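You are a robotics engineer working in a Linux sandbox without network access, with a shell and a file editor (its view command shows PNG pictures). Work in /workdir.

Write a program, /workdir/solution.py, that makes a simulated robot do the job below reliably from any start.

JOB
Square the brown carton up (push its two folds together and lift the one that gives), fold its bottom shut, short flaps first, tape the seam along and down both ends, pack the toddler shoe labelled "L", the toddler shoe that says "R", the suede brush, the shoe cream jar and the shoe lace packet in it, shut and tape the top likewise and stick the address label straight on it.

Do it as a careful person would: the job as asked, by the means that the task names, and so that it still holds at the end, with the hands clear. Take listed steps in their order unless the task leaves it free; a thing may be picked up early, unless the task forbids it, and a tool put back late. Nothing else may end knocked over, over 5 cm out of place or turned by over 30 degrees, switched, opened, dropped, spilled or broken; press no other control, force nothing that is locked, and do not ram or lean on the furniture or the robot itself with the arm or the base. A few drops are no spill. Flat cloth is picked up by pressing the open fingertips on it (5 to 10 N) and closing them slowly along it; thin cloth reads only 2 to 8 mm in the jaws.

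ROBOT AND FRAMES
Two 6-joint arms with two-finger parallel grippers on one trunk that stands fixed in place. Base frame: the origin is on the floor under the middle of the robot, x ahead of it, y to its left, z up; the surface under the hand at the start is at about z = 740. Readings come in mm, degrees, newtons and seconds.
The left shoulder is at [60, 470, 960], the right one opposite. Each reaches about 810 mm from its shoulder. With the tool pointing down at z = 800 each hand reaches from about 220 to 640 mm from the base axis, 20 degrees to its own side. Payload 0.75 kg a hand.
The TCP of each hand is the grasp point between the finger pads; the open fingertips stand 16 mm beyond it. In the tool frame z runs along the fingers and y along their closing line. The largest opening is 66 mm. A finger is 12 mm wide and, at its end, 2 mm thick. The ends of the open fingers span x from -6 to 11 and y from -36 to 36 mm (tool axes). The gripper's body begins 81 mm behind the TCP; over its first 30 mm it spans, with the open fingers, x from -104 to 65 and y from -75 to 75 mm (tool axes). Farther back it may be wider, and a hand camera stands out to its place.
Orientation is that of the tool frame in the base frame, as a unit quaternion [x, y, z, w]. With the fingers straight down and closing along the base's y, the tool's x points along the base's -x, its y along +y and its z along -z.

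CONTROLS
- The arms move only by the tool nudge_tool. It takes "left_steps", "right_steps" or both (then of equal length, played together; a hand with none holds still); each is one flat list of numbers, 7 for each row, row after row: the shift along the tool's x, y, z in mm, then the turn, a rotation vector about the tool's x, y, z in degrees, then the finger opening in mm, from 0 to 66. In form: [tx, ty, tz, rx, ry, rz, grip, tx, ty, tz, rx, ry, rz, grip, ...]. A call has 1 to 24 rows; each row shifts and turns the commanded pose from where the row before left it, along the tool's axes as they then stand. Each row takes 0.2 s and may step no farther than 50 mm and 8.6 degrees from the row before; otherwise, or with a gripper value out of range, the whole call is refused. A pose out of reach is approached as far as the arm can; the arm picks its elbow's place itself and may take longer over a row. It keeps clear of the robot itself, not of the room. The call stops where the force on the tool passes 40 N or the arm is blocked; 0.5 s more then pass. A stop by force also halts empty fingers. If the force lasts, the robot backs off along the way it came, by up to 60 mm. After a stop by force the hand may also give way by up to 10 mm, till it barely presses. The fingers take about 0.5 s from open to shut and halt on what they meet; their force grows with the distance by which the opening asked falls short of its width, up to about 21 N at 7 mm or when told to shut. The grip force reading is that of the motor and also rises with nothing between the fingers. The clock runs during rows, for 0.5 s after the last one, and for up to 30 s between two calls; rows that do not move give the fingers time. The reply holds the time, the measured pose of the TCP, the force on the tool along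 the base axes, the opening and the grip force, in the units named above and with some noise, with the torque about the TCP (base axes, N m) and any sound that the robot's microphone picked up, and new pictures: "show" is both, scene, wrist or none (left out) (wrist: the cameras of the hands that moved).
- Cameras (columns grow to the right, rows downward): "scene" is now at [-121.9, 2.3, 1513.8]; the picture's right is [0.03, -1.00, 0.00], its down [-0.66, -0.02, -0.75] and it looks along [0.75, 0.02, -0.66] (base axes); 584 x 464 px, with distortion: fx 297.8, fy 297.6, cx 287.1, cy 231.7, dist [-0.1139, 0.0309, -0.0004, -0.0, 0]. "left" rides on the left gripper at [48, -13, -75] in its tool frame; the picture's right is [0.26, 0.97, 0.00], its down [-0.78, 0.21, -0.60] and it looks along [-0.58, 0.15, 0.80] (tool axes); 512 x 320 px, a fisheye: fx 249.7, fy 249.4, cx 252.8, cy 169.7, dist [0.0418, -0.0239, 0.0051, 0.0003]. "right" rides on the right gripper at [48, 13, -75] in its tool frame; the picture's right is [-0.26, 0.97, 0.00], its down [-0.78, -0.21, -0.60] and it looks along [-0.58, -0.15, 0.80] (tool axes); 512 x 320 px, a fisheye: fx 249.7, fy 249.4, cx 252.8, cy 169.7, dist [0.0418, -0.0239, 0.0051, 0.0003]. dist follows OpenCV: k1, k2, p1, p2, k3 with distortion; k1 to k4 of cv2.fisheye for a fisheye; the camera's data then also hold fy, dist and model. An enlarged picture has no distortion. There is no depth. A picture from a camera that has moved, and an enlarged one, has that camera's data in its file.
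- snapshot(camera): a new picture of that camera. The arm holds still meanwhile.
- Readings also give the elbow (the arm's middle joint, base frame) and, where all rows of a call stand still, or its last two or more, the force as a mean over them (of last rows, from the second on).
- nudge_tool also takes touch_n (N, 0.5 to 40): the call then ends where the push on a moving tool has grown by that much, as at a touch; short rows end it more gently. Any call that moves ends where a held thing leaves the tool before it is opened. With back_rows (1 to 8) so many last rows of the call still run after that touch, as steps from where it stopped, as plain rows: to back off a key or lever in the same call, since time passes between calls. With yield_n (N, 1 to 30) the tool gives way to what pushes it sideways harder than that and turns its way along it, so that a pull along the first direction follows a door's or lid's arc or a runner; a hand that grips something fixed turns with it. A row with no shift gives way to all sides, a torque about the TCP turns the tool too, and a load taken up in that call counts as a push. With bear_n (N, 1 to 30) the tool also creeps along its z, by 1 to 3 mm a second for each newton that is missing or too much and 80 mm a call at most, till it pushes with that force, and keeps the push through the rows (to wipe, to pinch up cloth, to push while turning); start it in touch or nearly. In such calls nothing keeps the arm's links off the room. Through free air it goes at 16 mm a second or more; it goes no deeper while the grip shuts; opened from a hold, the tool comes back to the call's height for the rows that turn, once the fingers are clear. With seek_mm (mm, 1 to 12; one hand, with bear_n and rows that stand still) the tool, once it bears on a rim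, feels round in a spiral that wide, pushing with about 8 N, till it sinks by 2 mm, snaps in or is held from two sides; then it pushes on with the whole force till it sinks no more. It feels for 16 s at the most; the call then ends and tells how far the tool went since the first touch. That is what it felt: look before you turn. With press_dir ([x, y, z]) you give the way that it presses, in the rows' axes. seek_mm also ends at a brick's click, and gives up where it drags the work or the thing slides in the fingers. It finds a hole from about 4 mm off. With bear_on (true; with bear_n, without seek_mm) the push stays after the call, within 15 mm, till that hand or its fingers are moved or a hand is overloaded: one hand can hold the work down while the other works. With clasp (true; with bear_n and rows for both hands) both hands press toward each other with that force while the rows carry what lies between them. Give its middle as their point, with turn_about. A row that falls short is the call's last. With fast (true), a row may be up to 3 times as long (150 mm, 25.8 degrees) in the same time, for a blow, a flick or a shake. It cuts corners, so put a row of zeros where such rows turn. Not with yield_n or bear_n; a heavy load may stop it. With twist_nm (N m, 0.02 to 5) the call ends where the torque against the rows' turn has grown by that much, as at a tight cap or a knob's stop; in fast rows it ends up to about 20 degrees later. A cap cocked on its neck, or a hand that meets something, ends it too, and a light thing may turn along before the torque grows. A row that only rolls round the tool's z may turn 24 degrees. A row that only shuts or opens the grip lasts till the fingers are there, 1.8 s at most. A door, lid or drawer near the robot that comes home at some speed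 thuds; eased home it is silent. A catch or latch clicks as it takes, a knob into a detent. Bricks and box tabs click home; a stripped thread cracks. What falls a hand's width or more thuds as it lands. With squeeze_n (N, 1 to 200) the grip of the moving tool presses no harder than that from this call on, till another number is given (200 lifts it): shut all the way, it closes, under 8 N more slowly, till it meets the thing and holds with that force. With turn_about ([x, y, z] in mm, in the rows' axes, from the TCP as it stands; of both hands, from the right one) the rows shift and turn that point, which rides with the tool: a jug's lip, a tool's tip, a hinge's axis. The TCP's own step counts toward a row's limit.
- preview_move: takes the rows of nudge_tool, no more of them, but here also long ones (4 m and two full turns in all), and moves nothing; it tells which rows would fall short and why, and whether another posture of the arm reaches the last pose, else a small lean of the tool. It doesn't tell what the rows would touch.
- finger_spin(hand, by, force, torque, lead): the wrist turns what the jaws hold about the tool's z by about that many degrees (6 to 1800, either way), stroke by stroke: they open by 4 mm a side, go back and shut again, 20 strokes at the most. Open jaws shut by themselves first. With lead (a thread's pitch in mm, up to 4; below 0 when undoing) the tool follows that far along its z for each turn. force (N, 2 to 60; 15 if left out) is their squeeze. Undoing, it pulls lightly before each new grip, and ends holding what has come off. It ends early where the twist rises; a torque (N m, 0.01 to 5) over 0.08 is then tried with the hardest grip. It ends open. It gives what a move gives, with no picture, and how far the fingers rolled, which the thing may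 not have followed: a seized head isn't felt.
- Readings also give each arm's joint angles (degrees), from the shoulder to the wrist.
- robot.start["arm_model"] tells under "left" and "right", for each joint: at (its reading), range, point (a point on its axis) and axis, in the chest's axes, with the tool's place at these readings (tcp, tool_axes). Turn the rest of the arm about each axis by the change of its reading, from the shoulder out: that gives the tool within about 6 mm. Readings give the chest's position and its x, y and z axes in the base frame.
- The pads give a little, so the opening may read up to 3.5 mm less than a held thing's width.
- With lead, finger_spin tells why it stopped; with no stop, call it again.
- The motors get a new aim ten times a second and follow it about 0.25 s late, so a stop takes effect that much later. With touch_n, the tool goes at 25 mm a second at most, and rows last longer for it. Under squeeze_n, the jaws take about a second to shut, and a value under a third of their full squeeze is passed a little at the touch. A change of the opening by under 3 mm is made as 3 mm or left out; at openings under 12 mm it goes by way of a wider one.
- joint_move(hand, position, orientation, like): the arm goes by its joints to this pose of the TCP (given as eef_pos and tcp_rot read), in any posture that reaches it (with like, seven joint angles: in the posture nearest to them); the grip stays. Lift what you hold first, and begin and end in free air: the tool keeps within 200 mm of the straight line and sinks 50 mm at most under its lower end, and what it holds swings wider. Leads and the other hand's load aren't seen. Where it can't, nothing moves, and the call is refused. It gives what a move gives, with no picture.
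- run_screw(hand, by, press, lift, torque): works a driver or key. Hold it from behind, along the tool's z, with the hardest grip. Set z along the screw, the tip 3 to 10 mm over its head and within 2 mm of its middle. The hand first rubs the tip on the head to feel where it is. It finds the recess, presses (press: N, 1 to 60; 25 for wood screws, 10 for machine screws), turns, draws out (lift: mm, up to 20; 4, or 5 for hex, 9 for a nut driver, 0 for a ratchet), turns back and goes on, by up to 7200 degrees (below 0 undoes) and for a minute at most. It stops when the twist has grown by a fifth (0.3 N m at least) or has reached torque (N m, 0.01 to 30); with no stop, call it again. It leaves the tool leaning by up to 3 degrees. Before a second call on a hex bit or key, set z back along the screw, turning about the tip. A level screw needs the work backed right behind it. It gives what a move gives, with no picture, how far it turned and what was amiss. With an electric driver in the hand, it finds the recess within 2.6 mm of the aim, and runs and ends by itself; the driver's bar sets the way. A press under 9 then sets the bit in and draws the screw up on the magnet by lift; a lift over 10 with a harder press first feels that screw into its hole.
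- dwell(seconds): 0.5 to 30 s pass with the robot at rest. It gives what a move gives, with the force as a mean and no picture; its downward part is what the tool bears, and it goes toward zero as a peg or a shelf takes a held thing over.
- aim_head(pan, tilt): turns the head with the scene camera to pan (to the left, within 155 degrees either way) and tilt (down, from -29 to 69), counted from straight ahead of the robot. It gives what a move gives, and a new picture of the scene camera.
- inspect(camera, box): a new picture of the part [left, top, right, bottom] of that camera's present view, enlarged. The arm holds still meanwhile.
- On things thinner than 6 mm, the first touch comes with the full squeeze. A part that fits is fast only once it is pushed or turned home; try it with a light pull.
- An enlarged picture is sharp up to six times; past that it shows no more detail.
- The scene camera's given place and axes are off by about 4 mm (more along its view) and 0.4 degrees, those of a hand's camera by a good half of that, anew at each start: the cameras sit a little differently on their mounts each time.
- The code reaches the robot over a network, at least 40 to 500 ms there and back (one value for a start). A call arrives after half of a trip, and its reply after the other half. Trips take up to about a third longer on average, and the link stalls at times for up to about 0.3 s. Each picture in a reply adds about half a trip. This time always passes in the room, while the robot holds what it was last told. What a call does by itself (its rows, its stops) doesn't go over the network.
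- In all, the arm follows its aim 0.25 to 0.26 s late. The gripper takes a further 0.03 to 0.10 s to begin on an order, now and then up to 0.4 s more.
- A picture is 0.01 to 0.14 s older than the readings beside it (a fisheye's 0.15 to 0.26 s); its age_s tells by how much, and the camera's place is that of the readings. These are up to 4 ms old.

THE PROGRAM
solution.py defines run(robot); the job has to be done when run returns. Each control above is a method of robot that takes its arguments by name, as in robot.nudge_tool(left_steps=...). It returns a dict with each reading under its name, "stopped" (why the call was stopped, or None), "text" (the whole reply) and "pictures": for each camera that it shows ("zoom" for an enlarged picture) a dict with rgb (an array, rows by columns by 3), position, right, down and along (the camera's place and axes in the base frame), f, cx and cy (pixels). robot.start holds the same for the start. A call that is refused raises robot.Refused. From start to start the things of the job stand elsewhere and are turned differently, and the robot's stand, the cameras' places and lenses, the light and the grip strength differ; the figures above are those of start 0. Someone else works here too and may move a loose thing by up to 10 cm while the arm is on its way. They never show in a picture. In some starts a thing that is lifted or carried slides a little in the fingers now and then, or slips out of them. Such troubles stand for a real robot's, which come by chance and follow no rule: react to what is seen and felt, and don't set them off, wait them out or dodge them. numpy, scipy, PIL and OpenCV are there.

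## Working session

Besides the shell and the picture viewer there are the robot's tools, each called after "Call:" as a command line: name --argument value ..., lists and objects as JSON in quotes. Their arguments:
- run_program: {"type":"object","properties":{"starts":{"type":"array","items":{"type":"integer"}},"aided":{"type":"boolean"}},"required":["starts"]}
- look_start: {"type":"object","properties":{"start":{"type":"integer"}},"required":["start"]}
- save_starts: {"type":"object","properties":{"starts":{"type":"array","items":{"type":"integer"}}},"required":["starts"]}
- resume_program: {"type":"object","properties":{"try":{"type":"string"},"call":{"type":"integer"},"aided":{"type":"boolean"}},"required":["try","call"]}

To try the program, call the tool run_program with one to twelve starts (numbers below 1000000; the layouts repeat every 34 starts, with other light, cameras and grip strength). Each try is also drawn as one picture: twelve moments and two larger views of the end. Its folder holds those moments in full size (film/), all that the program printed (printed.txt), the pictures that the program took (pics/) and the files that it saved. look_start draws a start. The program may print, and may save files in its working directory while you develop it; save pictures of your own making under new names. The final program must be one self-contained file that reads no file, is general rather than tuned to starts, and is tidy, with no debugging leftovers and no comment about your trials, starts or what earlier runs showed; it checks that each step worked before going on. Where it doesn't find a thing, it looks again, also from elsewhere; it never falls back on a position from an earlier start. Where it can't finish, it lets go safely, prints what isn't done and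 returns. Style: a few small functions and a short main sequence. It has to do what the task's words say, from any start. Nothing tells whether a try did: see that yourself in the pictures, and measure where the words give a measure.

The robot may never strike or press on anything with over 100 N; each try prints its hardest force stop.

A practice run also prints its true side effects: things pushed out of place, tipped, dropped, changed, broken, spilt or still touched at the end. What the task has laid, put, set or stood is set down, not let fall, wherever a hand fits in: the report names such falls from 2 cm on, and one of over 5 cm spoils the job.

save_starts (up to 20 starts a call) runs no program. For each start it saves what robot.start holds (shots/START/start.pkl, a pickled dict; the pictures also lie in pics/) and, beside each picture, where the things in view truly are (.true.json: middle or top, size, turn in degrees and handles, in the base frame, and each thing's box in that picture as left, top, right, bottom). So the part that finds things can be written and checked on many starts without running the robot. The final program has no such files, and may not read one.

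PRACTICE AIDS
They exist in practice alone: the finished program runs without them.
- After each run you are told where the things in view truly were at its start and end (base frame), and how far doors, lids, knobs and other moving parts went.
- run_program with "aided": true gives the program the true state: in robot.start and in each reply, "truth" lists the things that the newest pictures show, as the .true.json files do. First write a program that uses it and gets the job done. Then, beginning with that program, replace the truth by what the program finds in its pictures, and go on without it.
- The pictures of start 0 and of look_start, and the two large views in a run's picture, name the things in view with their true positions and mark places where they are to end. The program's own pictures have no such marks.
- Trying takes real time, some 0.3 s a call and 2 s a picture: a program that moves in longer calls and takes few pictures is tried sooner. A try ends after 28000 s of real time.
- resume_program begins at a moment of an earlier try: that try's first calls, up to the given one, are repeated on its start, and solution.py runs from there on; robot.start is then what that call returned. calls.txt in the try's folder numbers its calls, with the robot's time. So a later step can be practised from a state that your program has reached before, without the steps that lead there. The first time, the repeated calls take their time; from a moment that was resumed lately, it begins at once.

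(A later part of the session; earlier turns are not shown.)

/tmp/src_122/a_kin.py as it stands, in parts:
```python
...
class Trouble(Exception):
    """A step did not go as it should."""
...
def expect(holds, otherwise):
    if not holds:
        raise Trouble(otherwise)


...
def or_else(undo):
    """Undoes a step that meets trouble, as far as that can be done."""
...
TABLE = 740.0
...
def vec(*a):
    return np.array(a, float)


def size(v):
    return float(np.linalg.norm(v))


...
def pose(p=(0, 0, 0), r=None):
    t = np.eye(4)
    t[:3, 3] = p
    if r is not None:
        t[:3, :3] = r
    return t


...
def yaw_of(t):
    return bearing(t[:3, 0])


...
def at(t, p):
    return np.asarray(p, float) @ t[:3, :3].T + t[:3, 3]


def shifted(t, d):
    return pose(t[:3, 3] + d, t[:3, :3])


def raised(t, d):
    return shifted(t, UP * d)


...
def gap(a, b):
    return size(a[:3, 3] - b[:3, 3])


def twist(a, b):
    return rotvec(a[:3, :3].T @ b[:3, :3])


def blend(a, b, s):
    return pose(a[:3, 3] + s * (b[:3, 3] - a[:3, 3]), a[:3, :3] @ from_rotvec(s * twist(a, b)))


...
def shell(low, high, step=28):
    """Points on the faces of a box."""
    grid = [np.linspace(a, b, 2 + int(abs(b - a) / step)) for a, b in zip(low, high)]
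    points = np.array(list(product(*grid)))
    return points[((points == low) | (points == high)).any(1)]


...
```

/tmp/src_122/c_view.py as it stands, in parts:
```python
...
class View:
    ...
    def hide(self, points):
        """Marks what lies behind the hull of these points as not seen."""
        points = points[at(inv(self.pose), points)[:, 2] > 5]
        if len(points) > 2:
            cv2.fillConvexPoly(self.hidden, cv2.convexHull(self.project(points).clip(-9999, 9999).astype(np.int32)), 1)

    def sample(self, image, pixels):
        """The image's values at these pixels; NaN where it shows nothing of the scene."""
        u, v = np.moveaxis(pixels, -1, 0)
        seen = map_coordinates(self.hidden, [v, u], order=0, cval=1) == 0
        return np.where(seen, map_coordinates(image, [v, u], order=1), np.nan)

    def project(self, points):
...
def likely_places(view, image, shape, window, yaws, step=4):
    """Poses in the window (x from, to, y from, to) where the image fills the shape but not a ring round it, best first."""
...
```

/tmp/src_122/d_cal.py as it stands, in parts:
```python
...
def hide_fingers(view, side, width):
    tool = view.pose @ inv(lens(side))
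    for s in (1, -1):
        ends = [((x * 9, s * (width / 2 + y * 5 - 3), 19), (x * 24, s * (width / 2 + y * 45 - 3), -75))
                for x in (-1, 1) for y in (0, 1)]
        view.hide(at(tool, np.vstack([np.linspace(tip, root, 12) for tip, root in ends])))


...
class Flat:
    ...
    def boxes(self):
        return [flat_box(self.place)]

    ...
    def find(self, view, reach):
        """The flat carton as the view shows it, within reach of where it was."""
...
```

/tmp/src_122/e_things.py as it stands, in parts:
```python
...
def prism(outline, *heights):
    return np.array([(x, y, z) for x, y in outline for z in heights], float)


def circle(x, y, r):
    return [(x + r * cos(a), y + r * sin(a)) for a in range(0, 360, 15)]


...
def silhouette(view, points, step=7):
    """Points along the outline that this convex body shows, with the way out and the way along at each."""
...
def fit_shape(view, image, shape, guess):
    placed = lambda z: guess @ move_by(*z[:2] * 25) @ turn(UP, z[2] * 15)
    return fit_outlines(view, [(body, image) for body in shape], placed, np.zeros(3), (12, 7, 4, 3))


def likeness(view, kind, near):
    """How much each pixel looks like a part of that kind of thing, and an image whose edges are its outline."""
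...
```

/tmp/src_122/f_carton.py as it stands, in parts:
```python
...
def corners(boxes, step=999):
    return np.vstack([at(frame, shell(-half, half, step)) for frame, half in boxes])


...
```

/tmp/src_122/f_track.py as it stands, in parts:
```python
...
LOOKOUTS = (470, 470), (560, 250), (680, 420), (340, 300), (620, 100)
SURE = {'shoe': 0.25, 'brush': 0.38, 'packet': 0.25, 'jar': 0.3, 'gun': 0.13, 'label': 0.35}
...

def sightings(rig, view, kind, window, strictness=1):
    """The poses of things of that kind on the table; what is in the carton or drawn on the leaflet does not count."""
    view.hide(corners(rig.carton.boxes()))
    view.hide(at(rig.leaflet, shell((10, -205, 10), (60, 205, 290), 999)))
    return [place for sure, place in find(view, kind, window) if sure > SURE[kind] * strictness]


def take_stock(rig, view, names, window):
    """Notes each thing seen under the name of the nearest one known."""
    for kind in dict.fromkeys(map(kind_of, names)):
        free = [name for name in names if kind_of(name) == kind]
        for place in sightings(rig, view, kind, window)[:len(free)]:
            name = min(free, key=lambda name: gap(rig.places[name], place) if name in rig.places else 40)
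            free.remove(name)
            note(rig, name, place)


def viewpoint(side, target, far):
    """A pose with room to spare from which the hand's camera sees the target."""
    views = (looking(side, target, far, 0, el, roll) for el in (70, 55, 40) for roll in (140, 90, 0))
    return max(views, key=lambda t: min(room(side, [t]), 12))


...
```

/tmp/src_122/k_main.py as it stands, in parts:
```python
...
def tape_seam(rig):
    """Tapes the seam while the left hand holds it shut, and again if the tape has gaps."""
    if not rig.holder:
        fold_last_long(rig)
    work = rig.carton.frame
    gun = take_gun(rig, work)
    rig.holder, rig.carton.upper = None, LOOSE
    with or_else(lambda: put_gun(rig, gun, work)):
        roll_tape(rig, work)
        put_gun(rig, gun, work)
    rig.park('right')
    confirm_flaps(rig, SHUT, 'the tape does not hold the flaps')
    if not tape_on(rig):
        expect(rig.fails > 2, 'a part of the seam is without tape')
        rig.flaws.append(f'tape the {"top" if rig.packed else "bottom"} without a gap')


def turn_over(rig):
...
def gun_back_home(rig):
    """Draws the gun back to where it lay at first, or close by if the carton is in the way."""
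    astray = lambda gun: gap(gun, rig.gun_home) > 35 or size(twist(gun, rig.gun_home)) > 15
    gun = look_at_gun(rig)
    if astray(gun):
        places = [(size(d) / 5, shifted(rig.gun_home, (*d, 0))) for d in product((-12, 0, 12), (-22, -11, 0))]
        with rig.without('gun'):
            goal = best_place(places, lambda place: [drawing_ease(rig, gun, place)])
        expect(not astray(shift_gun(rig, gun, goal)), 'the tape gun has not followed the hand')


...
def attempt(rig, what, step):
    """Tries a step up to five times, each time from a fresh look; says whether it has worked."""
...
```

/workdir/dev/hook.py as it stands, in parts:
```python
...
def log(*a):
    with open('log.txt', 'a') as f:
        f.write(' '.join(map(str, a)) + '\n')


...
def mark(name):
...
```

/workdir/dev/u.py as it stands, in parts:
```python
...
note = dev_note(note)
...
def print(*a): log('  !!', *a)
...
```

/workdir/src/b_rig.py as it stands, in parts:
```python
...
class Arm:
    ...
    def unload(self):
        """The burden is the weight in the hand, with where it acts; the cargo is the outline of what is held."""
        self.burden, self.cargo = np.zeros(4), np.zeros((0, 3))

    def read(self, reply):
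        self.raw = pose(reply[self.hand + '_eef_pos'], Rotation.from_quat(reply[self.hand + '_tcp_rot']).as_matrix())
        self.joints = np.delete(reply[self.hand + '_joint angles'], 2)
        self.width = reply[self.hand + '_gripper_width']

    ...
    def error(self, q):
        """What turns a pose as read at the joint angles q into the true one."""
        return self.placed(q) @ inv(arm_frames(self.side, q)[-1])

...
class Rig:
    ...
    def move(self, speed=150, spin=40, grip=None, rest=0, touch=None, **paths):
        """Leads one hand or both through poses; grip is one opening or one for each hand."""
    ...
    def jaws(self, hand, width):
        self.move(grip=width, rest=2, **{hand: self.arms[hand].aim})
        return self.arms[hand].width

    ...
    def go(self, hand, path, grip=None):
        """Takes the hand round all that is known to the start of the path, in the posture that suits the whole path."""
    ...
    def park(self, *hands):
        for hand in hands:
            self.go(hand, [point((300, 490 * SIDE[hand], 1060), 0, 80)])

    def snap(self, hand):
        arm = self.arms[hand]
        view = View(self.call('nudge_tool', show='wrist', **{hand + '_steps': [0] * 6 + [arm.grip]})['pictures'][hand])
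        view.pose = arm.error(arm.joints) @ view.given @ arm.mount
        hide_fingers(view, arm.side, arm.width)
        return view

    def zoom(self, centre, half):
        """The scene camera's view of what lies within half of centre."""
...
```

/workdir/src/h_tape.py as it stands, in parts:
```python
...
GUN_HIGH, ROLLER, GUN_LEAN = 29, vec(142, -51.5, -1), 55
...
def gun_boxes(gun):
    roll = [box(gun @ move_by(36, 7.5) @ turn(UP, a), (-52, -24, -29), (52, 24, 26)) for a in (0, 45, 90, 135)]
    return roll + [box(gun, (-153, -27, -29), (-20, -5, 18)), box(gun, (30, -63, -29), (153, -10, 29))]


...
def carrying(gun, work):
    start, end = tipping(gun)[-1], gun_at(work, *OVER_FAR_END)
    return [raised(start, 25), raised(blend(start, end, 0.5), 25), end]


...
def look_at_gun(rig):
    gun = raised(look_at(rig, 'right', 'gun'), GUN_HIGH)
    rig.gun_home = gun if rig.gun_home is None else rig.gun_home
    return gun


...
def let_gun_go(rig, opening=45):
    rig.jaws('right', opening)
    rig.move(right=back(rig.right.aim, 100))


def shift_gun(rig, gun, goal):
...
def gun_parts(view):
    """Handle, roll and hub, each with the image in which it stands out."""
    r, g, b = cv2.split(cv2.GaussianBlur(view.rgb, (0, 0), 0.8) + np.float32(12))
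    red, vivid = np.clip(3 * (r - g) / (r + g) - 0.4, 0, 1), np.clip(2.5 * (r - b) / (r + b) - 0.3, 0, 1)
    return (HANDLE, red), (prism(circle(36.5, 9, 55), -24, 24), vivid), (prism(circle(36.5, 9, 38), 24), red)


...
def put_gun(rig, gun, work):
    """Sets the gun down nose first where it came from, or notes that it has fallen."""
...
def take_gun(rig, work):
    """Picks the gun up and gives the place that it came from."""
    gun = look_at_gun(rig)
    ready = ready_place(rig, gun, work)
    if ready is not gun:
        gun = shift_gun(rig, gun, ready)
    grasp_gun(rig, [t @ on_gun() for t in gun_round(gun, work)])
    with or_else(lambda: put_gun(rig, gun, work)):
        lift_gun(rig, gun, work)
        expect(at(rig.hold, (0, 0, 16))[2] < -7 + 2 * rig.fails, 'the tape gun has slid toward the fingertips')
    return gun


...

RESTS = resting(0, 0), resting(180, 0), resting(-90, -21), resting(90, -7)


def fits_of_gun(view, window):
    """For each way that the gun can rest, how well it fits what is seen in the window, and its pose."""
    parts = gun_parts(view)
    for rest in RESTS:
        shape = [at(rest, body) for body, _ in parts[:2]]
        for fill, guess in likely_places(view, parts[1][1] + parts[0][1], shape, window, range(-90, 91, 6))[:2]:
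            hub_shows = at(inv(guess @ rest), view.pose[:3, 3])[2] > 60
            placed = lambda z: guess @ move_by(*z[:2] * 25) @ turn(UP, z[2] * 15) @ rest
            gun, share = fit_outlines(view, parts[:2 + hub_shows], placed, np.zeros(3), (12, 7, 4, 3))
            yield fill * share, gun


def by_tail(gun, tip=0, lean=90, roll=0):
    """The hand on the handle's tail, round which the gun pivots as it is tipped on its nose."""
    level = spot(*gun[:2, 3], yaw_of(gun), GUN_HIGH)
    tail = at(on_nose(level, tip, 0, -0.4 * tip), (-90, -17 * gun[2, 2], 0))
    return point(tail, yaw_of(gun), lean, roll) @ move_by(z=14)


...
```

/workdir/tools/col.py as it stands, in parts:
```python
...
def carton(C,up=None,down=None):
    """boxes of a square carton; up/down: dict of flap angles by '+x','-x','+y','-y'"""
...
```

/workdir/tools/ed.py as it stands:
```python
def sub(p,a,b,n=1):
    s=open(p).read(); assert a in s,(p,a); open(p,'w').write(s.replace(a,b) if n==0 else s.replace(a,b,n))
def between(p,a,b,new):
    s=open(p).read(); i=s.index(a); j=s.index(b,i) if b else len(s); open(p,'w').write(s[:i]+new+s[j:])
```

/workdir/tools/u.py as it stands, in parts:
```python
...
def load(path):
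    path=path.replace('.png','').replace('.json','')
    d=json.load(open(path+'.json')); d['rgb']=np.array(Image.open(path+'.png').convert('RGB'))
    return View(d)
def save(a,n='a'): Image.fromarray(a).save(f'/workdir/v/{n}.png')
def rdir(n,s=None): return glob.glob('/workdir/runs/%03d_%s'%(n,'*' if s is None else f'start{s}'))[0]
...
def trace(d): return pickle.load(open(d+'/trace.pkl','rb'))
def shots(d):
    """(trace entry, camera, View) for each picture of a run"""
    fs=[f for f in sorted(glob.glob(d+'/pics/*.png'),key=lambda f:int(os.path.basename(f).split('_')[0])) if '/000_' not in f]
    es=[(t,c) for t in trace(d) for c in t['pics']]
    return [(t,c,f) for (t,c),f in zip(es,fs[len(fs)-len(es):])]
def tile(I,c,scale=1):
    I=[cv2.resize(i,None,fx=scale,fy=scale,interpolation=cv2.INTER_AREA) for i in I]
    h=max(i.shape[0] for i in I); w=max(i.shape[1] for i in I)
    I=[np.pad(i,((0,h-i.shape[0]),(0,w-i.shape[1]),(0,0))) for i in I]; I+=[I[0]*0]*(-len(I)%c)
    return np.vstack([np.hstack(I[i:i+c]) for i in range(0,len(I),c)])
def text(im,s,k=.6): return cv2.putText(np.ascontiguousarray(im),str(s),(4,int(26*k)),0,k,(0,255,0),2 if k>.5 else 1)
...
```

```bash
cd /workdir/src; python3 - <<'E'
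exec(open('/workdir/tools/ed.py').read())
between('h_tape.py','def fits_of_gun','def by_tail','''def fits_of_gun(view, window):
    """For each way that the gun can rest, how well it fits what is seen in the window, and its pose."""
    (handle, red), (tape, _), (hub, _) = gun_parts(view)
    like, edges = likeness(view, 'gun', vec(np.mean(window[:2]), np.mean(window[2:]), TABLE))
    for rest in RESTS:
        shape = [at(rest, body) for body in (handle, tape, NOSE)]
        for fill, guess in likely_places(view, like, shape, window, range(-90, 91, 6))[:2]:
            place, share = fit_shape(view, edges, shape, guess)
            gun = place @ rest
            redness = lambda points: np.nanmean(np.r_[0, view.sample(red, view.project(at(gun, points)))])
            yield fill, share, redness(shell((-145, -19, -2), (-45, -15, 2), 9)), redness(prism(circle(36.5, 9, 26), 24)), gun


''')
sub('h_tape.py',"RESTS = resting","NOSE = prism([(60, -50), (60, 10), (150, -45), (150, -62)], -28, 20)\nRESTS = resting")
E
cd ..; cat > /tmp/gf.py <<'E'
exec(open('/workdir/tools/u.py').read())
def data():
    for r,s in ((127,None),(129,None),(126,None),(123,3456),(121,2042),(121,2044),(121,2046),(121,2048),(121,2050),(121,2051),(121,2102),(117,1036),(117,1039),(117,1043)):
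        try: d=rdir(r,s); S=shots(d); T=trace(d)
        except Exception as e: print(r,s,e); continue
        n=0
        for e,c,f in S:
            if c=='scene' or 'rig' not in e: continue
            at_=e['at']
            if r<126 and not (c=='right' and 'look_closely' in at_ and e.get('step') in('tape1','tape2') or c=='zoom' and 'look_round' in at_ and e['kw']['box'][0]>200 and e.get('step')=='survey'): continue
            ts=[t for x in T if x['n']<=e['n']+3 for t in x['r'].get('truth',[]) if 'gun' in t['name']]
            if r>=126: ts=[t for x in T if x['n']<=e['n']+(2 if c=='zoom' else 0) for t in x['r'].get('truth',[]) if 'gun' in t['name']]
            if not ts: continue
            v=load(f); hm,arms=e['rig']
            if c=='zoom': v.pose=v.given@hm
            else:
                a=object.__new__(Arm); a.side=-1; a.zero,a.shift,a.mount,a.joints,w=arms['right']; v.pose=a.error(a.joints)@v.given@a.mount; hide_fingers(v,-1,w)
            if e['carton']:
                o=object.__new__(globals()[e['carton'][0]]); o.__dict__.update(e['carton'][1]); v.hide(corners(o.boxes()))
            yield '%d_%s_%d%s'%(r,s or '',e['n'],c[0]),v,ts[-1]
if __name__=='__main__':
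  I=[]
  for name,v,t in data():
    x,y=t['centre'][:2]; W=(x-100,x+120,y-120,y+100) if name[-1]=='r' else (250,650,-600,-120)
    F=list(fits_of_gun(v,W)); best=[max(F[k:k+2],key=lambda f:f[0]*f[1]*f[2]) for k in range(0,8,2)]
    print(name,t['tilt'],' | '.join('%2d %2d %2d %2d'%tuple(np.clip(100*vec(*f[:4]),0,99)) for f in best),' err',(best[{0:0,176:1}.get(t['tilt'],2)][4][:3,3]-t['centre']).round(),round(yaw_of(best[{0:0,176:1}.get(t['tilt'],2)][4])-t['yaw']))
    if t['tilt']: 
        im=v.rgb.copy(); g=best[{176:1}.get(t['tilt'],2)][4]
        for b,_ in gun_parts(v)[:2]+((NOSE,0),):
            for p in v.project(silhouette(v,at(g,b),4)[0]):
                if np.isfinite(p).all(): cv2.circle(im,tuple(map(int,p)),1,(0,255,0),-1)
        I.append(text(cv2.resize(im,(512,int(512*im.shape[0]/im.shape[1])))[:340],name))
  save(tile(I[:9],3))
E
time python3 /tmp/gf.py
```

```text
127__193r 0 71 62 49 61 | 56 62  0 49 | 37 17  0 39 | 62 27 50  0  err [ 0.  3. -1.] 1
127__209z 176 36  9 39  0 | 46 58 50  0 | 28 15 37  0 | 38 17 58  0  err [3. 1. 1.] -2
127__211r 176 35 36  0 20 | 51 50 48 15 | 30 17 54  0 | 42 13 55  0  err [-0.  1.  1.] 1
127__223z 90 62 40 53 29 | 54 31  0 81 | 68 68 56 95 | 51 44 69 23  err [0. 2. 1.] 1
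127__225r 90 36 29 58  0 | 40 22  2  7 | 60 49 66  0 | 47 35 67  0  err [-1.  3.  1.] 2
127__230z 90 59 38 56 31 | 50  8 59 38 | 63 66 57 92 | 55 17 70  2  err [0. 2. 1.] 1
127__232r 90 36 25 69  0 | 35 14  3 10 | 58 53 70  0 | 51 34 70  0  err [-1.  3.  1.] 1
129__193r 0 70 62 49 61 | 56 63  0 50 | 38 15  0 39 | 63 26 50  0  err [ 0.  2. -1.] 0
129__207z 0 71 64 48 16 | 54 54  0 12 | 56 22 47 13 | 55 18 41 11  err [ 3.  1. -1.] 1
129__209r 0 72 60 50 63 | 55 52  0 45 | 38  9 18  0 | 68 25 44  0  err [ 0.  2. -1.] 1
129__224r 176 17 27 58  0 | 15 24 53  0 |  8 20 50  0 | 18 20 55  0  err [-15.  -1.   1.] -1
129__226z 176 36 12 38  0 | 47 60 50  0 | 28 14 37  0 | 39 17 65  0  err [3. 1. 1.] -2
129__228r 176 36 36  0 20 | 52 51 48 15 | 30 18 53  0 | 42 13 56  0  err [0. 1. 1.] 1
129__239z 90 52 25 64 35 | 32 15 55 14 | 73 73 64 75 | 62 23 63  6  err [-0.  2.  1.] 0
129__241r 90 45 20 77  0 | 43 19 76  0 | 58 61 78  0 | 57 37 77  0  err [-1.  2.  1.] 0
129__252z 0 58 67 22  0 | 41 45  0  8 | 35 19 25  9 | 41 17 32  0  err [ 3. -0. -1.] 1
129__254r 0 75 72 49 59 | 57 64  0 44 | 39 19  0 41 | 68 24 48  0  err [ 0.  2. -1.] 1
126__193r 0 71 62 49 61 | 56 62  0 49 | 37 18  0 39 | 62 26 50  0  err [ 0.  2. -1.] 0
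123_3456_32z 0 53 66 38  0 | 36 16 54 20 | 40 21 35 11 | 37 14 38  4  err [ 3.  0. -1.] 1
123_3456_146r 0 72 65 41 47 | 56 67  0 40 | 38 17  0 31 | 65 33 41  0  err [ 0.  2. -1.] 1
121_2042_36z 0 77 65 29  2 | 54 50  0 16 | 51 15 34 14 | 62 18 53  0  err [ 0. -2. -1.] 1
121_2042_163r 0 75 62 66 71 | 58 61  0 63 | 41  8 33  0 | 66 22 64  9  err [ 1.  5. -1.] 2
121_2042_389r 0 75 64 66 71 | 57 61  0 62 | 40 10 36  0 | 67 26 64 10  err [ 2.  4. -1.] 2
121_2044_36z 0 57 66 46  0 | 43 50  0 13 | 44 22 47 12 | 45 17 53  0  err [ 2. -1. -1.] 1
121_2044_152r 0 69 67 67 79 | 59 70  0 72 | 40 16  0 47 | 64 28 68  1  err [ 1.  3. -1.] 0
121_2044_422r 0 70 66 65 79 | 59 69  0 70 | 40 16  0 49 | 65 28 67  1  err [ 1.  3. -1.] 0
121_2046_37z 0 57 68 70  0 | 40 13 68  5 | 41 35 67  5 | 41 15 60  0  err [ 2.  4. -1.] 1
121_2046_159r 0 64 58 43 57 | 58 47  0 45 | 36 13  0 38 | 55 27 46  0  err [-3.  4. -1.] 1
121_2046_169r 0 76 65 46 58 | 58 59  0 53 | 40 11 22  0 | 65 20 39  5  err [-1.  4. -1.] 1
121_2046_451r 0 75 65 47 57 | 56 61  0 54 | 40 11 24  0 | 64 22 41  1  err [-3.  4. -1.] 1
121_2048_34z 0 53 63 24  0 | 40 12 40 18 | 45 22 30 12 | 42 25 27  3  err [ 4. -0. -1.] 1
121_2048_159r 0 72 69 53 59 | 55 67  0 51 | 38 14 27  0 | 62 26 52  0  err [-0.  1. -1.] 1
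121_2048_420r 0 71 67 53 59 | 56 65  0 52 | 38  9 30  5 | 62 24 53  0  err [ 0.  1. -1.] 1
121_2050_36z 0 62 59 69  0 | 42 16 67 14 | 45 29 66 11 | 46 19 60  3  err [ 2. -2. -1.] 1
121_2050_156r 0 69 70 63 72 |  6  5 35  0 | 39 14  0 47 | 60 30 62  3  err [ 0.  3. -1.] 0
121_2050_167r 0 80 67 65 73 | 60 68  0 62 | 41  8 29  4 | 68 30 64  0  err [ 1.  1. -1.] 2
121_2050_427r 0 79 70 65 74 | 61 68  0 65 | 38 12 35  0 | 68 29 63  0  err [ 1.  2. -1.] 1
121_2051_34z 0 56 68 36  0 | 41 12 57 21 | 45 19 30 17 | 43 25 32  4  err [ 2.  0. -1.] 1
121_2051_143r 0 75 70 55 53 | 58 68  0 47 | 39  6  6  0 | 67 19 55  1  err [ 1.  1. -1.] 2
121_2051_418r 0 74 69 56 55 | 57 70  0 47 | 39  9 30  2 | 66 23 56  0  err [ 0.  1. -1.] 1
121_2102_36z 0 73 68 25  3 | 51 31  0 23 | 50 20 24 15 | 60 18 26  1  err [ 1. -1. -1.] 1
121_2102_170r 0 74 62 65 67 |  9 21 26  0 | 43 30 66 49 | 61 31 62  0  err [ 1.  1. -1.] 1
121_2102_398r 0 74 62 65 63 |  9 24 24  0 | 44 13 44  9 | 62 33 63  0  err [ 1.  1. -1.] 1
117_1036_32z 0 54 65 49  0 | 38 16 60 19 | 40 23 48 13 | 39 22 50  6  err [ 3. -2. -1.] 0
117_1036_148r 0 64 69 39 39 | 52 67  0 36 | 34  8  0 21 | 56 26 39  3  err [ 2.  1. -1.] 0
117_1036_171r 0 65 68 41 40 | 52 58  0 32 | 37  8  0 29 | 59 26 41  0  err [ 2.  1. -1.] 0
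117_1036_397r 0 66 67 42 40 | 52 70  0 34 | 36 13  0 28 | 59 33 43  0  err [ 1.  1. -1.] 0
117_1039_35z 0 54 26 80  0 | 37 15 70 13 | 41 14 71 22 | 37 16 58  0  err [-13.   3.  -1.] 5
117_1039_183r 0 63 59 57 68 |  5 10  7  0 | 35 12  0 41 | 56 27 58  0  err [ 3.  0. -1.] 2
117_1039_192r 0 75 58 58 68 | 58 62  0 56 | 39 13  0 41 | 65 24 54 11  err [ 3.  1. -1.] 2
117_1039_435r 0 73 60 58 69 | 57 61  0 57 | 39 13  0  0 | 65 22 54 11  err [ 2.  0. -1.] 2
117_1043_32z 0 79 66 69 22 | 55 55  0 21 | 59 23 66 18 | 60 22 69 15  err [ 2. -1. -1.] 1
117_1043_150r 0 73 61 63 70 | 57 62  0 65 | 38 13 35 17 | 66 28 62  7  err [ 1.  2. -1.] 0
117_1043_395r 0 73 65 63 70 | 56 60  0 60 | 40  4  0 44 | 68 25 62  6  err [ 1.  1. -1.] 1
real	0m30.418s
user	0m33.609s
sys	0m0.635s
```

```bash
cd /workdir/src; python3 - <<'E'
exec(open('/workdir/tools/ed.py').read())
between('h_tape.py','def fits_of_gun','def by_tail','''def find_fallen(rig, view, x, y, reach):
    """The gun's pose in the way of resting that fits best near that place, and how sure that is."""
    (handle, red), (tape, _), _ = gun_parts(view)
    like, edges = likeness(on_table(rig, view), 'gun', vec(x, y, TABLE))
    found = []
    for rest in RESTS:
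        shape = [at(rest, body) for body in (handle, tape, NOSE)]
        for fill, guess in likely_places(view, like, shape, (x - reach, x + reach, y - reach, y + reach), range(-90, 91, 6))[:2]:
            place, share = fit_shape(view, edges, shape, guess)
            along_handle = view.project(at(place @ rest, shell((-145, -19, -2), (-45, -15, 2), 9)))
            found.append((place @ rest, fill * share * (0.1 + np.nanmean(np.r_[0, view.sample(red, along_handle)]))))
    return max(found, key=lambda f: f[1])


def look_for_fallen(rig):
    """Looks with the scene camera, then from close by where it seemed to be, and at need all over that side."""
    rig.park('right')
    gun, _ = find_fallen(rig, rig.zoom(vec(450, -350, TABLE + 30), 300), 450, -350, 240)
    rig.blocks['gun'] = gun_boxes(gun)
    for x, y in [gun[:2, 3]] + [(x, -y) for x, y in LOOKOUTS]:
        with suppress(Trouble):
            rig.go('right', [viewpoint(-1, vec(x, y, TABLE + 30), 280)], grip=66)
            gun, sure = find_fallen(rig, rig.snap('right'), x, y, 120)
            if sure > 0.09:
                rig.blocks['gun'] = gun_boxes(gun)
                return gun
    raise Trouble('the tape gun is not to be found')


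''')
s=open('h_tape.py').read()+'''

def astray(gun, place):
    return gap(gun, place) > 35 or size(twist(gun, place)) > 15


def recover_gun(rig):
    """If the gun has fallen, lays it on its plate again and draws it back to where it was taken from."""
    for _ in range(4):
        if rig.fallen_from is None:
            return
        gun = look_for_fallen(rig)
        if gun[2, 2] < 0.5:
            (turn_gun_over if gun[2, 2] < -0.5 else roll_gun_over)(rig, gun)
            continue
        note(rig, 'gun', raised(gun, -GUN_HIGH))
        if astray(gun, rig.fallen_from):
            shift_gun(rig, gun, rig.fallen_from)
        rig.fallen_from = None
    expect(rig.fallen_from is None, 'the tape gun does not lie flat')
'''
open('h_tape.py','w').write(s)
sub('h_tape.py','''gives the place that it came from."""
    gun = look_at_gun''','''gives the place that it came from."""
    recover_gun(rig)
    gun = look_at_gun''')
between('f_track.py','def sightings','def take_stock','''def on_table(rig, view):
    """The view without what is in the carton or drawn on the leaflet."""
    view.hide(corners(rig.carton.boxes()))
    view.hide(at(rig.leaflet, shell((10, -205, 10), (60, 205, 290), 999)))
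    return view


def sightings(rig, view, kind, window, strictness=1):
    """The poses of things of that kind on the table."""
    return [place for sure, place in find(on_table(rig, view), kind, window) if sure > SURE[kind] * strictness]


''')
sub('k_main.py',"""without a gap')
""","""without a gap')
    attempt(rig, 'lay the tape gun flat again', recover_gun)
""")
sub('k_main.py',"""    astray = lambda gun: gap(gun, rig.gun_home) > 35 or size(twist(gun, rig.gun_home)) > 15
    gun = look_at_gun(rig)
    if astray(gun):""","""    recover_gun(rig)
    gun = look_at_gun(rig)
    if astray(gun, rig.gun_home):""")
sub('k_main.py',"not astray(shift_gun(rig, gun, goal))","not astray(shift_gun(rig, gun, goal), rig.gun_home)")
E
cd ..; cat > dev/g3.py <<'E'
def gun_truth(g, tag):
    for e in g.robot.trace[::-1]:
        for t in e['r'].get('truth', []):
            if 'gun' in t['name']: log('   GUN', tag, e['n'], t['centre'], t['yaw'], t['tilt']); return t
def find_fallen(rig, view, *a, f=find_fallen):
    gun, sure = f(rig, view, *a); log('   fallen', gun[:3, 3].round(), round(yaw_of(gun)), 'z %.1f y %.1f' % (gun[2, 2], gun[2, 1]), 'sure %.2f' % sure); gun_truth(rig, ''); return gun, sure
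roll_gun_over, turn_gun_over = map(dev_logged, (roll_gun_over, turn_gun_over))
DROP = [None]
def bring_gun_back(rig, gun, work, f=bring_gun_back):
    if DROP[0] is None: return f(rig, gun, work)
    above, *way = carrying(gun, work); s, speed = DROP[0]
    rig.move(right=[t @ rig.hold for t in way[::-1] + [blend(above, way[0], s)]], speed=120, spin=35)
    rig.move(right=shifted(rig.right.aim, (-15, -15, -10)), speed=speed, grip=60); rig.right.unload(); rig.jaws('right', 0); raise Trouble('let go on purpose')
def dev_main(g):
    for DROP[0] in DROPS:
        work = g.carton.frame; gun = take_gun(g, work)
        with or_else(lambda: put_gun(g, gun, work)): put_gun(g, gun, work)
        log('recovered', attempt(g, 'lay flat', recover_gun)); mark('r')
DROPS = [(0, 40), (0.12, 120), (0.25, 60)]
E
python3 tools/mk.py u.py,g3.py 123_3422 tape1
```

```text
123_start3422 call 190
```

Call:
resume_program --try "123_start3422" --call 190 --aided true

```text
start 3422: the program ran to its end; ended at 454 s after 47 calls; force stops 0; side effects: none; picture: runs/130_start3422/film.png
truly, at the start (base frame, mm): brown carton middle [406.0, 71.0, 742.0], turned -89.0 degrees; toddler shoe middle [349.0, 369.0, 762.0], turned -9.0 degrees; brown carton inside top [362.0, 70.0, 828.0], turned -89.0 degrees; toddler shoe middle [366.0, 276.0, 762.0], turned 0.0 degrees; suede brush middle [504.0, 261.0, 754.0], turned -102.0 degrees; shoe cream jar middle [492.0, 434.0, 759.0], turned 140.0 degrees; shoe lace packet middle [605.0, 307.0, 751.0], turned 111.0 degrees; address label middle [601.0, -538.0, 815.0], turned -60.0 degrees; brown carton back bottom flap middle [316.0, -101.0, 752.0], turned to 0.0 degrees (shut 90.0, open 0.0); brown carton back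 wall middle [410.0, -99.0, 752.0], turned to 178.0 degrees (shut 90.0, open 0.0); brown carton front bottom flap middle [313.0, 69.0, 742.0], turned to 0.0 degrees (shut 90.0, open 0.0); brown carton left bottom flap middle [316.0, 104.0, 749.0], turned to 0.0 degrees (shut 90.0, open 0.0); brown carton left wall middle [406.0, 106.0, 749.0], turned to 2.0 degrees (shut 90.0, open 0.0); brown carton back top flap middle [504.0, -97.0, 752.0], turned to 0.0 degrees (shut 90.0, open 0.0); brown carton left top flap middle [496.0, 108.0, 749.0], turned to 0.0 degrees (shut 90.0, open 0.0); brown carton front top flap middle [500.0, 73.0, 742.0], turned to 0.0 degrees (shut 90.0, open 0.0)
truly, at the end (base frame, mm): brown carton middle [336.0, -95.0, 876.0], turned -26.0 degrees; toddler shoe middle [349.0, 369.0, 762.0], turned -9.0 degrees; brown carton inside top [374.0, -17.0, 921.0], turned -26.0 degrees; toddler shoe middle [366.0, 276.0, 762.0], turned 0.0 degrees; suede brush middle [503.0, 265.0, 754.0], turned -103.0 degrees; shoe cream jar middle [492.0, 434.0, 759.0], turned 140.0 degrees; shoe lace packet middle [605.0, 307.0, 751.0], turned 111.0 degrees; address label middle [601.0, -538.0, 815.0], turned -60.0 degrees; red tape gun middle [362.0, -295.0, 787.0], turned 5.0 degrees; brown carton back bottom flap middle [399.0, 20.0, 927.0], turned to 90.3 degrees (shut 90.0, open 0.0); brown carton back wall middle [418.0, 58.0, 876.0], turned to 92.3 degrees (shut 90.0, open 0.0); brown carton right bottom flap middle [448.0, -51.0, 923.0], turned to 90.0 degrees (shut 90.0, open 0.0); brown carton left bottom flap middle [306.0, 15.0, 923.0], turned to 90.0 degrees (shut 90.0, open 0.0); brown carton right wall middle [486.0, -72.0, 876.0], turned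 to 87.7 degrees (shut 90.0, open 0.0); brown carton front bottom flap middle [355.0, -56.0, 927.0], turned to 90.2 degrees (shut 90.0, open 0.0); label feeder middle [624.0, -526.0, 777.0], turned -60.0 degrees
truly, parts that move: brown carton back bottom flap turns from 90 (shut) to 0 (open) degrees: 0 at the start, 0 to 90.3 on the way, 90.3 at the end; brown carton back wall turns from 90 (shut) to 0 (open) degrees: 178 at the start, 92.3 to 178 on the way, 92.3 at the end; brown carton front bottom flap turns from 90 (shut) to 0 (open) degrees: 0 at the start, 0 to 90.2 on the way, 90.2 at the end; brown carton left bottom flap turns from 90 (shut) to 0 (open) degrees: 0 at the start, 0 to 90 on the way, 90 at the end; brown carton left wall turns from 90 (shut) to 0 (open) degrees: 2 at the start, 2 to 87.7 on the way, 87.7 at the end; brown carton back top flap turns from 90 (shut) to 0 (open) degrees: 0 at the start, 0 to 1.3 on the way, 1.3 at the end; brown carton left top flap turns from 90 (shut) to 0 (open) degrees: 0 at the start, 0 to 0 on the way, 0 at the end; brown carton front top flap turns from 90 (shut) to 0 (open) degrees: 0 at the start, 0 to 1.2 on the way, 1.2 at the end
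```

```bash
cd /workdir; cut -c1-190 runs/130*/log.txt
```

```text
   n ['look_closely'] gun (506 -315 6) moved 0 err [-0.3  2.   0.8]
  !! The tape gun has slipped out of the fingers.
   ~ [0 -2 -1 1]
   fallen [ 360. -358.  768.] -32 z 1.0 y 0.0 sure 0.08
   GUN  206 [358.0, -358.0, 769.0] -33.0 0
   fallen [ 357. -355.  768.] -32 z 1.0 y 0.0 sure 0.27
   GUN  210 [358.0, -358.0, 769.0] -33.0 0
  !n ['recover_gun'] gun (357 -355 -32) moved 154 err [-2.   1.9  0.8]
   > shift_gun (357 -355 -32) (506 -315 6)
   ~ 
  !n ['shift_gun'] gun (506 -315 6) moved 154 err [-0.4  1.   0.8]
   n ['look_closely'] gun (506 -313 6) moved 1 err [-0.5  2.8  1.2]
recovered True
== r call 221 t 422.5 real 100 cpu 2
   n ['look_closely'] gun (506 -313 6) moved 0 err [-0.6  2.8  1.2]
  !! The tape gun has slipped out of the fingers.
  !! The tape gun has slipped out of the fingers.
  !! The tape gun has slipped out of the fingers.
  !! The tape gun has slipped out of the fingers.
FAIL Refusal('a place is out of reach of the right arm') [('dev_main', 2549), ('put_gun', 1567), ('dev_let', 2519), ('let_gun_go', 1488), ('move', 421), ('<genexpr>', 421), ('whirls', 297), 
== end call 237 t 454.0 real 150 cpu 2
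```

```bash
cd /workdir/src; python3 - <<'E'
exec(open('/workdir/tools/ed.py').read())
sub('h_tape.py','''    rig.right.unload()
    let_gun_go(rig)
''','''    rig.right.unload()
    with suppress(Refusal):
        let_gun_go(rig)
''')
E
cd ..; sed -i 's/^DROPS = .*/DROPS = [(0.12, 120), (0.25, 60), (0.04, 150)]/' dev/g3.py; python3 tools/mk.py u.py,g3.py 123_3422 tape1
```

```text
123_start3422 call 190
```

Call:
resume_program --try "123_start3422" --call 190 --aided true

```text
start 3422: the program ran to its end; ended at 754 s after 230 calls; force stops 5, the hardest at 53 N; side effects: none; picture: runs/131_start3422/film.png
truly, at the start (base frame, mm): brown carton middle [406.0, 71.0, 742.0], turned -89.0 degrees; toddler shoe middle [349.0, 369.0, 762.0], turned -9.0 degrees; brown carton inside top [362.0, 70.0, 828.0], turned -89.0 degrees; toddler shoe middle [366.0, 276.0, 762.0], turned 0.0 degrees; suede brush middle [504.0, 261.0, 754.0], turned -102.0 degrees; shoe cream jar middle [492.0, 434.0, 759.0], turned 140.0 degrees; shoe lace packet middle [605.0, 307.0, 751.0], turned 111.0 degrees; address label middle [601.0, -538.0, 815.0], turned -60.0 degrees; brown carton back bottom flap middle [316.0, -101.0, 752.0], turned to 0.0 degrees (shut 90.0, open 0.0); brown carton back wall middle [410.0, -99.0, 752.0], turned to 178.0 degrees (shut 90.0, open 0.0); brown carton front bottom flap middle [313.0, 69.0, 742.0], turned to 0.0 degrees (shut 90.0, open 0.0); brown carton left bottom flap middle [316.0, 104.0, 749.0], turned to 0.0 degrees (shut 90.0, open 0.0); brown carton left wall middle [406.0, 106.0, 749.0], turned to 2.0 degrees (shut 90.0, open 0.0); brown carton back top flap middle [504.0, -97.0, 752.0], turned to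 0.0 degrees (shut 90.0, open 0.0); brown carton left top flap middle [496.0, 108.0, 749.0], turned to 0.0 degrees (shut 90.0, open 0.0); brown carton front top flap middle [500.0, 73.0, 742.0], turned to 0.0 degrees (shut 90.0, open 0.0)
truly, at the end (base frame, mm): brown carton middle [339.0, -74.0, 876.0], turned -28.0 degrees; toddler shoe middle [349.0, 369.0, 762.0], turned -9.0 degrees; brown carton inside top [379.0, 3.0, 921.0], turned -28.0 degrees; toddler shoe middle [366.0, 276.0, 762.0], turned 0.0 degrees; suede brush middle [503.0, 265.0, 754.0], turned -103.0 degrees; shoe cream jar middle [492.0, 434.0, 759.0], turned 140.0 degrees; shoe lace packet middle [605.0, 307.0, 751.0], turned 111.0 degrees; address label middle [601.0, -538.0, 815.0], turned -60.0 degrees; red tape gun middle [309.0, -314.0, 781.0], turned 5.0 degrees; label feeder middle [624.0, -526.0, 777.0], turned -60.0 degrees
truly, parts that move: brown carton back bottom flap turns from 90 (shut) to 0 (open) degrees: 0 at the start, 0 to 90.3 on the way, 90.2 at the end; brown carton back wall turns from 90 (shut) to 0 (open) degrees: 178 at the start, 92.3 to 178 on the way, 92.3 at the end; brown carton front bottom flap turns from 90 (shut) to 0 (open) degrees: 0 at the start, 0 to 90.2 on the way, 90.2 at the end; brown carton left bottom flap turns from 90 (shut) to 0 (open) degrees: 0 at the start, 0 to 90 on the way, 89.9 at the end; brown carton left wall turns from 90 (shut) to 0 (open) degrees: 2 at the start, 2 to 87.7 on the way, 87.7 at the end; brown carton back top flap turns from 90 (shut) to 0 (open) degrees: 0 at the start, 0 to 1.3 on the way, 0.5 at the end; brown carton left top flap turns from 90 (shut) to 0 (open) degrees: 0 at the start, 0 to 0 on the way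, 0 at the end; brown carton front top flap turns from 90 (shut) to 0 (open) degrees: 0 at the start, -6.3 to 15.6 on the way, -0.7 at the end
```

```bash
cd /workdir; cut -c1-170 runs/131*/log.txt
```

```text
   n ['look_closely'] gun (506 -315 6) moved 0 err [-0.   1.9  0.8]
  !! The tape gun has slipped out of the fingers.
   fallen [ 362. -251.  790.] -8 z 0.0 y -0.9 sure 0.42
   GUN  204 [363.0, -253.0, 787.0] -8.0 90
   fallen [ 363. -253.  790.] -7 z 0.0 y -0.9 sure 0.29
   GUN  208 [363.0, -253.0, 787.0] -8.0 90
   > roll_gun_over (362 -252 -7)
   ~ [1 -1 -1 1]
   fallen [ 363. -275.  768.] -35 z 1.0 y 0.0 sure 0.13
   GUN  216 [361.0, -275.0, 769.0] -35.0 0
   fallen [ 360. -273.  768.] -34 z 1.0 y 0.0 sure 0.26
   GUN  220 [361.0, -275.0, 769.0] -35.0 0
  !n ['recover_gun'] gun (360 -273 -34) moved 152 err [-1.6  1.3  0.8]
   > shift_gun (360 -273 -34) (506 -315 6)
   ~ 
  !n ['shift_gun'] gun (506 -315 6) moved 152 err [ 8.5 -3.  -0.2]
   n ['look_closely'] gun (496 -310 6) moved 10 err [-0.9  2.6  0.2]
recovered True
== r call 229 t 441.4 real 137 cpu 2
   n ['look_closely'] gun (496 -310 6) moved 0 err [-0.9  2.7  0.3]
  !! The tape gun has slipped out of the fingers.
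   ~ [0 -1 -1 1]
   fallen [ 368. -140.  790.] -28 z 0.0 y -0.9 sure 0.16
   GUN  243 [378.0, -147.0, 789.0] -29.0 90
   fallen [ 368. -136.  785.] -27 z 0.0 y 1.0 sure 0.20
   GUN  248 [378.0, -147.0, 789.0] -29.0 90
   > roll_gun_over (368 -136 -27)
   #253 STOP ['roll_gun_over', 'grasp_gun', 'go', 'swing'] stopped (right hand): the force on the tool passed its limit at 52 N (the readings are from after the stop); th
  !! Trouble while trying to lay flat: stopped (right hand): the force on the tool passed its limit at 52 N (the readings are from after the stop); the commanded pose is 
   f ['_run_code', 'look_at_carton'] a 0.93 (372 -21 63) moved 5 err [0.5 3.8 0.4] [90 90 90 90] sh -2.8
   fallen [ 362. -170.  790.] -23 z 0.0 y -0.9 sure 0.29
   GUN  262 [362.0, -172.0, 788.0] -24.0 90
   fallen [ 365. -162.  785.] -20 z 0.0 y 1.0 sure 0.23
   GUN  264 [362.0, -172.0, 788.0] -24.0 90
   > roll_gun_over (364 -161 -20)
   #274 STOP ['roll_gun_over', 'grasp_gun', 'settle', 'move'] stopped in row 2 (right hand): the force on the tool passed its limit at 43 N (the readings are from after t
  !! Trouble while trying to lay flat: stopped in row 2 (right hand): the force on the tool passed its limit at 43 N (the readings are from after the stop); the commanded
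  !f ['_run_code', 'look_at_carton'] a 0.90 (379 0 63) moved 23 err [0.6 3.5 0.6] [90 90 90 90] sh -2.8
   fallen [ 351. -166.  790.] -23 z 0.0 y -0.9 sure 0.19
   GUN  282 [362.0, -172.0, 788.0] -24.0 90
   fallen [ 363. -163.  785.] -21 z 0.0 y 1.0 sure 0.26
   GUN  284 [362.0, -172.0, 788.0] -24.0 90
   > roll_gun_over (363 -163 -21)
   ~ 
   fallen [ 335. -228.  768.] -31 z 1.0 y 0.0 sure 0.15
   GUN  301 [333.0, -229.0, 769.0] -31.0 0
   fallen [ 333. -227.  768.] -30 z 1.0 y 0.0 sure 0.29
   GUN  303 [333.0, -229.0, 769.0] -31.0 0
  !n ['recover_gun'] gun (332 -226 -30) moved 184 err [-1.3  1.6  1. ]
   > shift_gun (332 -226 -30) (496 -310 6)
   ~ 
  !n ['shift_gun'] gun (496 -310 6) moved 184 err [ 0.7 -1.5  0.3]
   n ['look_closely'] gun (495 -307 7) moved 3 err [-0.6  2.   0.5]
recovered True
== r call 313 t 586.8 real 324 cpu 8
   n ['look_closely'] gun (495 -306 7) moved 0 err [-0.7  2.4  0.5]
  !! The tape gun has slipped out of the fingers.
   ~ [2 -1 -1 1]
   fallen [ 319. -298.  790.] -3 z 0.0 y -0.9 sure 0.17
   GUN  329 [321.0, -302.0, 782.0] 0.0 90
   fallen [ 346. -269.  785.] 18 z 0.0 y 1.0 sure 0.11
   GUN  331 [321.0, -302.0, 782.0] 0.0 90
   > roll_gun_over (345 -268 18)
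   #336 STOP ['dev_g', 'roll_gun_over', 'grasp_gun', 'move'] stopped in row 4 (right hand): the force on the tool passed its limit at 51 N (the readings are from after th
  !! Trouble while trying to lay flat: stopped in row 4 (right hand): the force on the tool passed its limit at 51 N (the readings are from after the stop); the commanded
   f ['_run_code', 'look_at_carton'] a 0.88 (380 2 62) moved 1 err [0.2 3.5 0.2] [90 90 90 90] sh -2.8
   fallen [ 319. -299.  790.] -2 z 0.0 y -0.9 sure 0.16
   GUN  343 [321.0, -303.0, 782.0] 1.0 90
   fallen [ 346. -270.  785.] 18 z 0.0 y 1.0 sure 0.10
   GUN  345 [321.0, -303.0, 782.0] 1.0 90
   > roll_gun_over (346 -270 18)
   #349 STOP ['dev_g', 'roll_gun_over', 'grasp_gun', 'move'] stopped in row 3 (right hand): the force on the tool passed its limit at 47 N (the readings are from after th
  !! Trouble while trying to lay flat: stopped in row 3 (right hand): the force on the tool passed its limit at 47 N (the readings are from after the stop); the commanded
   f ['_run_code', 'look_at_carton'] a 0.88 (380 2 62) moved 0 err [0.2 3.5 0.2] [90 90 90 90] sh -2.8
   fallen [ 319. -301.  790.] 0 z 0.0 y -0.9 sure 0.16
   GUN  356 [321.0, -304.0, 782.0] 3.0 90
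   fallen [ 310. -284.  785.] 22 z 0.0 y 1.0 sure 0.09
   GUN  358 [321.0, -304.0, 782.0] 3.0 90
   > roll_gun_over (310 -283 22)
   ~ 
   fallen [ 301. -308.  790.] 0 z 0.0 y -0.9 sure 0.12
   GUN  370 [304.0, -312.0, 781.0] 5.0 90
   fallen [ 302. -316.  790.] 10 z 0.0 y -0.9 sure 0.11
   GUN  372 [304.0, -312.0, 781.0] 5.0 90
   > roll_gun_over (301 -315 10)
  !! Trouble while trying to lay flat: the handle of the tape gun is not in the fingers
   f ['_run_code', 'look_at_carton'] a 0.88 (380 2 62) moved 0 err [0.2 3.5 0.2] [90 90 90 90] sh -2.8
   fallen [ 301. -308.  790.] 0 z 0.0 y -0.9 sure 0.11
   GUN  384 [304.0, -312.0, 781.0] 5.0 90
   fallen [ 304. -287.  785.] 24 z 0.0 y 1.0 sure 0.09
   GUN  386 [304.0, -312.0, 781.0] 5.0 90
   fallen [ 352. -345.  785.] 83 z 0.0 y 1.0 sure 0.01
   GUN  388 [304.0, -312.0, 781.0] 5.0 90
   fallen [ 678. -118.  785.] 95 z 0.0 y 1.0 sure 0.00
   GUN  390 [304.0, -312.0, 781.0] 5.0 90
   fallen [ 600. -491.  768.] -86 z 1.0 y 0.0 sure 0.00
   GUN  390 [304.0, -312.0, 781.0] 5.0 90
   fallen [ 304. -280.  785.] 29 z 0.0 y 1.0 sure 0.09
   GUN  394 [304.0, -312.0, 781.0] 5.0 90
   fallen [666. -50. 785.] -79 z 0.0 y 1.0 sure 0.00
   GUN  396 [304.0, -312.0, 781.0] 5.0 90
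  !! Trouble while trying to lay flat: the tape gun is not to be found
   f ['_run_code', 'look_at_carton'] a 0.88 (380 2 62) moved 0 err [0.2 3.4 0.2] [90 90 90 90] sh -2.8
   fallen [ 301. -308.  790.] 0 z 0.0 y -0.9 sure 0.11
   GUN  403 [304.0, -312.0, 781.0] 5.0 90
   fallen [ 302. -289.  785.] 24 z 0.0 y 1.0 sure 0.09
   GUN  405 [304.0, -312.0, 781.0] 5.0 90
   fallen [ 351. -345.  785.] 82 z 0.0 y 1.0 sure 0.01
   GUN  407 [304.0, -312.0, 781.0] 5.0 90
   fallen [ 678. -118.  785.] 94 z 0.0 y 1.0 sure 0.00
   GUN  409 [304.0, -312.0, 781.0] 5.0 90
   fallen [ 620. -541.  785.] 38 z 0.0 y 1.0 sure 0.00
   GUN  409 [304.0, -312.0, 781.0] 5.0 90
   fallen [ 304. -280.  785.] 29 z 0.0 y 1.0 sure 0.09
   GUN  413 [304.0, -312.0, 781.0] 5.0 90
   > roll_gun_over (303 -280 29)
   #416 STOP ['dev_g', 'roll_gun_over', 'grasp_gun', 'move'] stopped in row 4 (right hand): the force on the tool passed its limit at 53 N (the readings are from after th
  !! Trouble while trying to lay flat: stopped in row 4 (right hand): the force on the tool passed its limit at 53 N (the readings are from after the stop); the commanded
recovered False
== r call 420 t 753.5 real 469 cpu 22
== end call 420 t 753.5 real 469 cpu 22
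```

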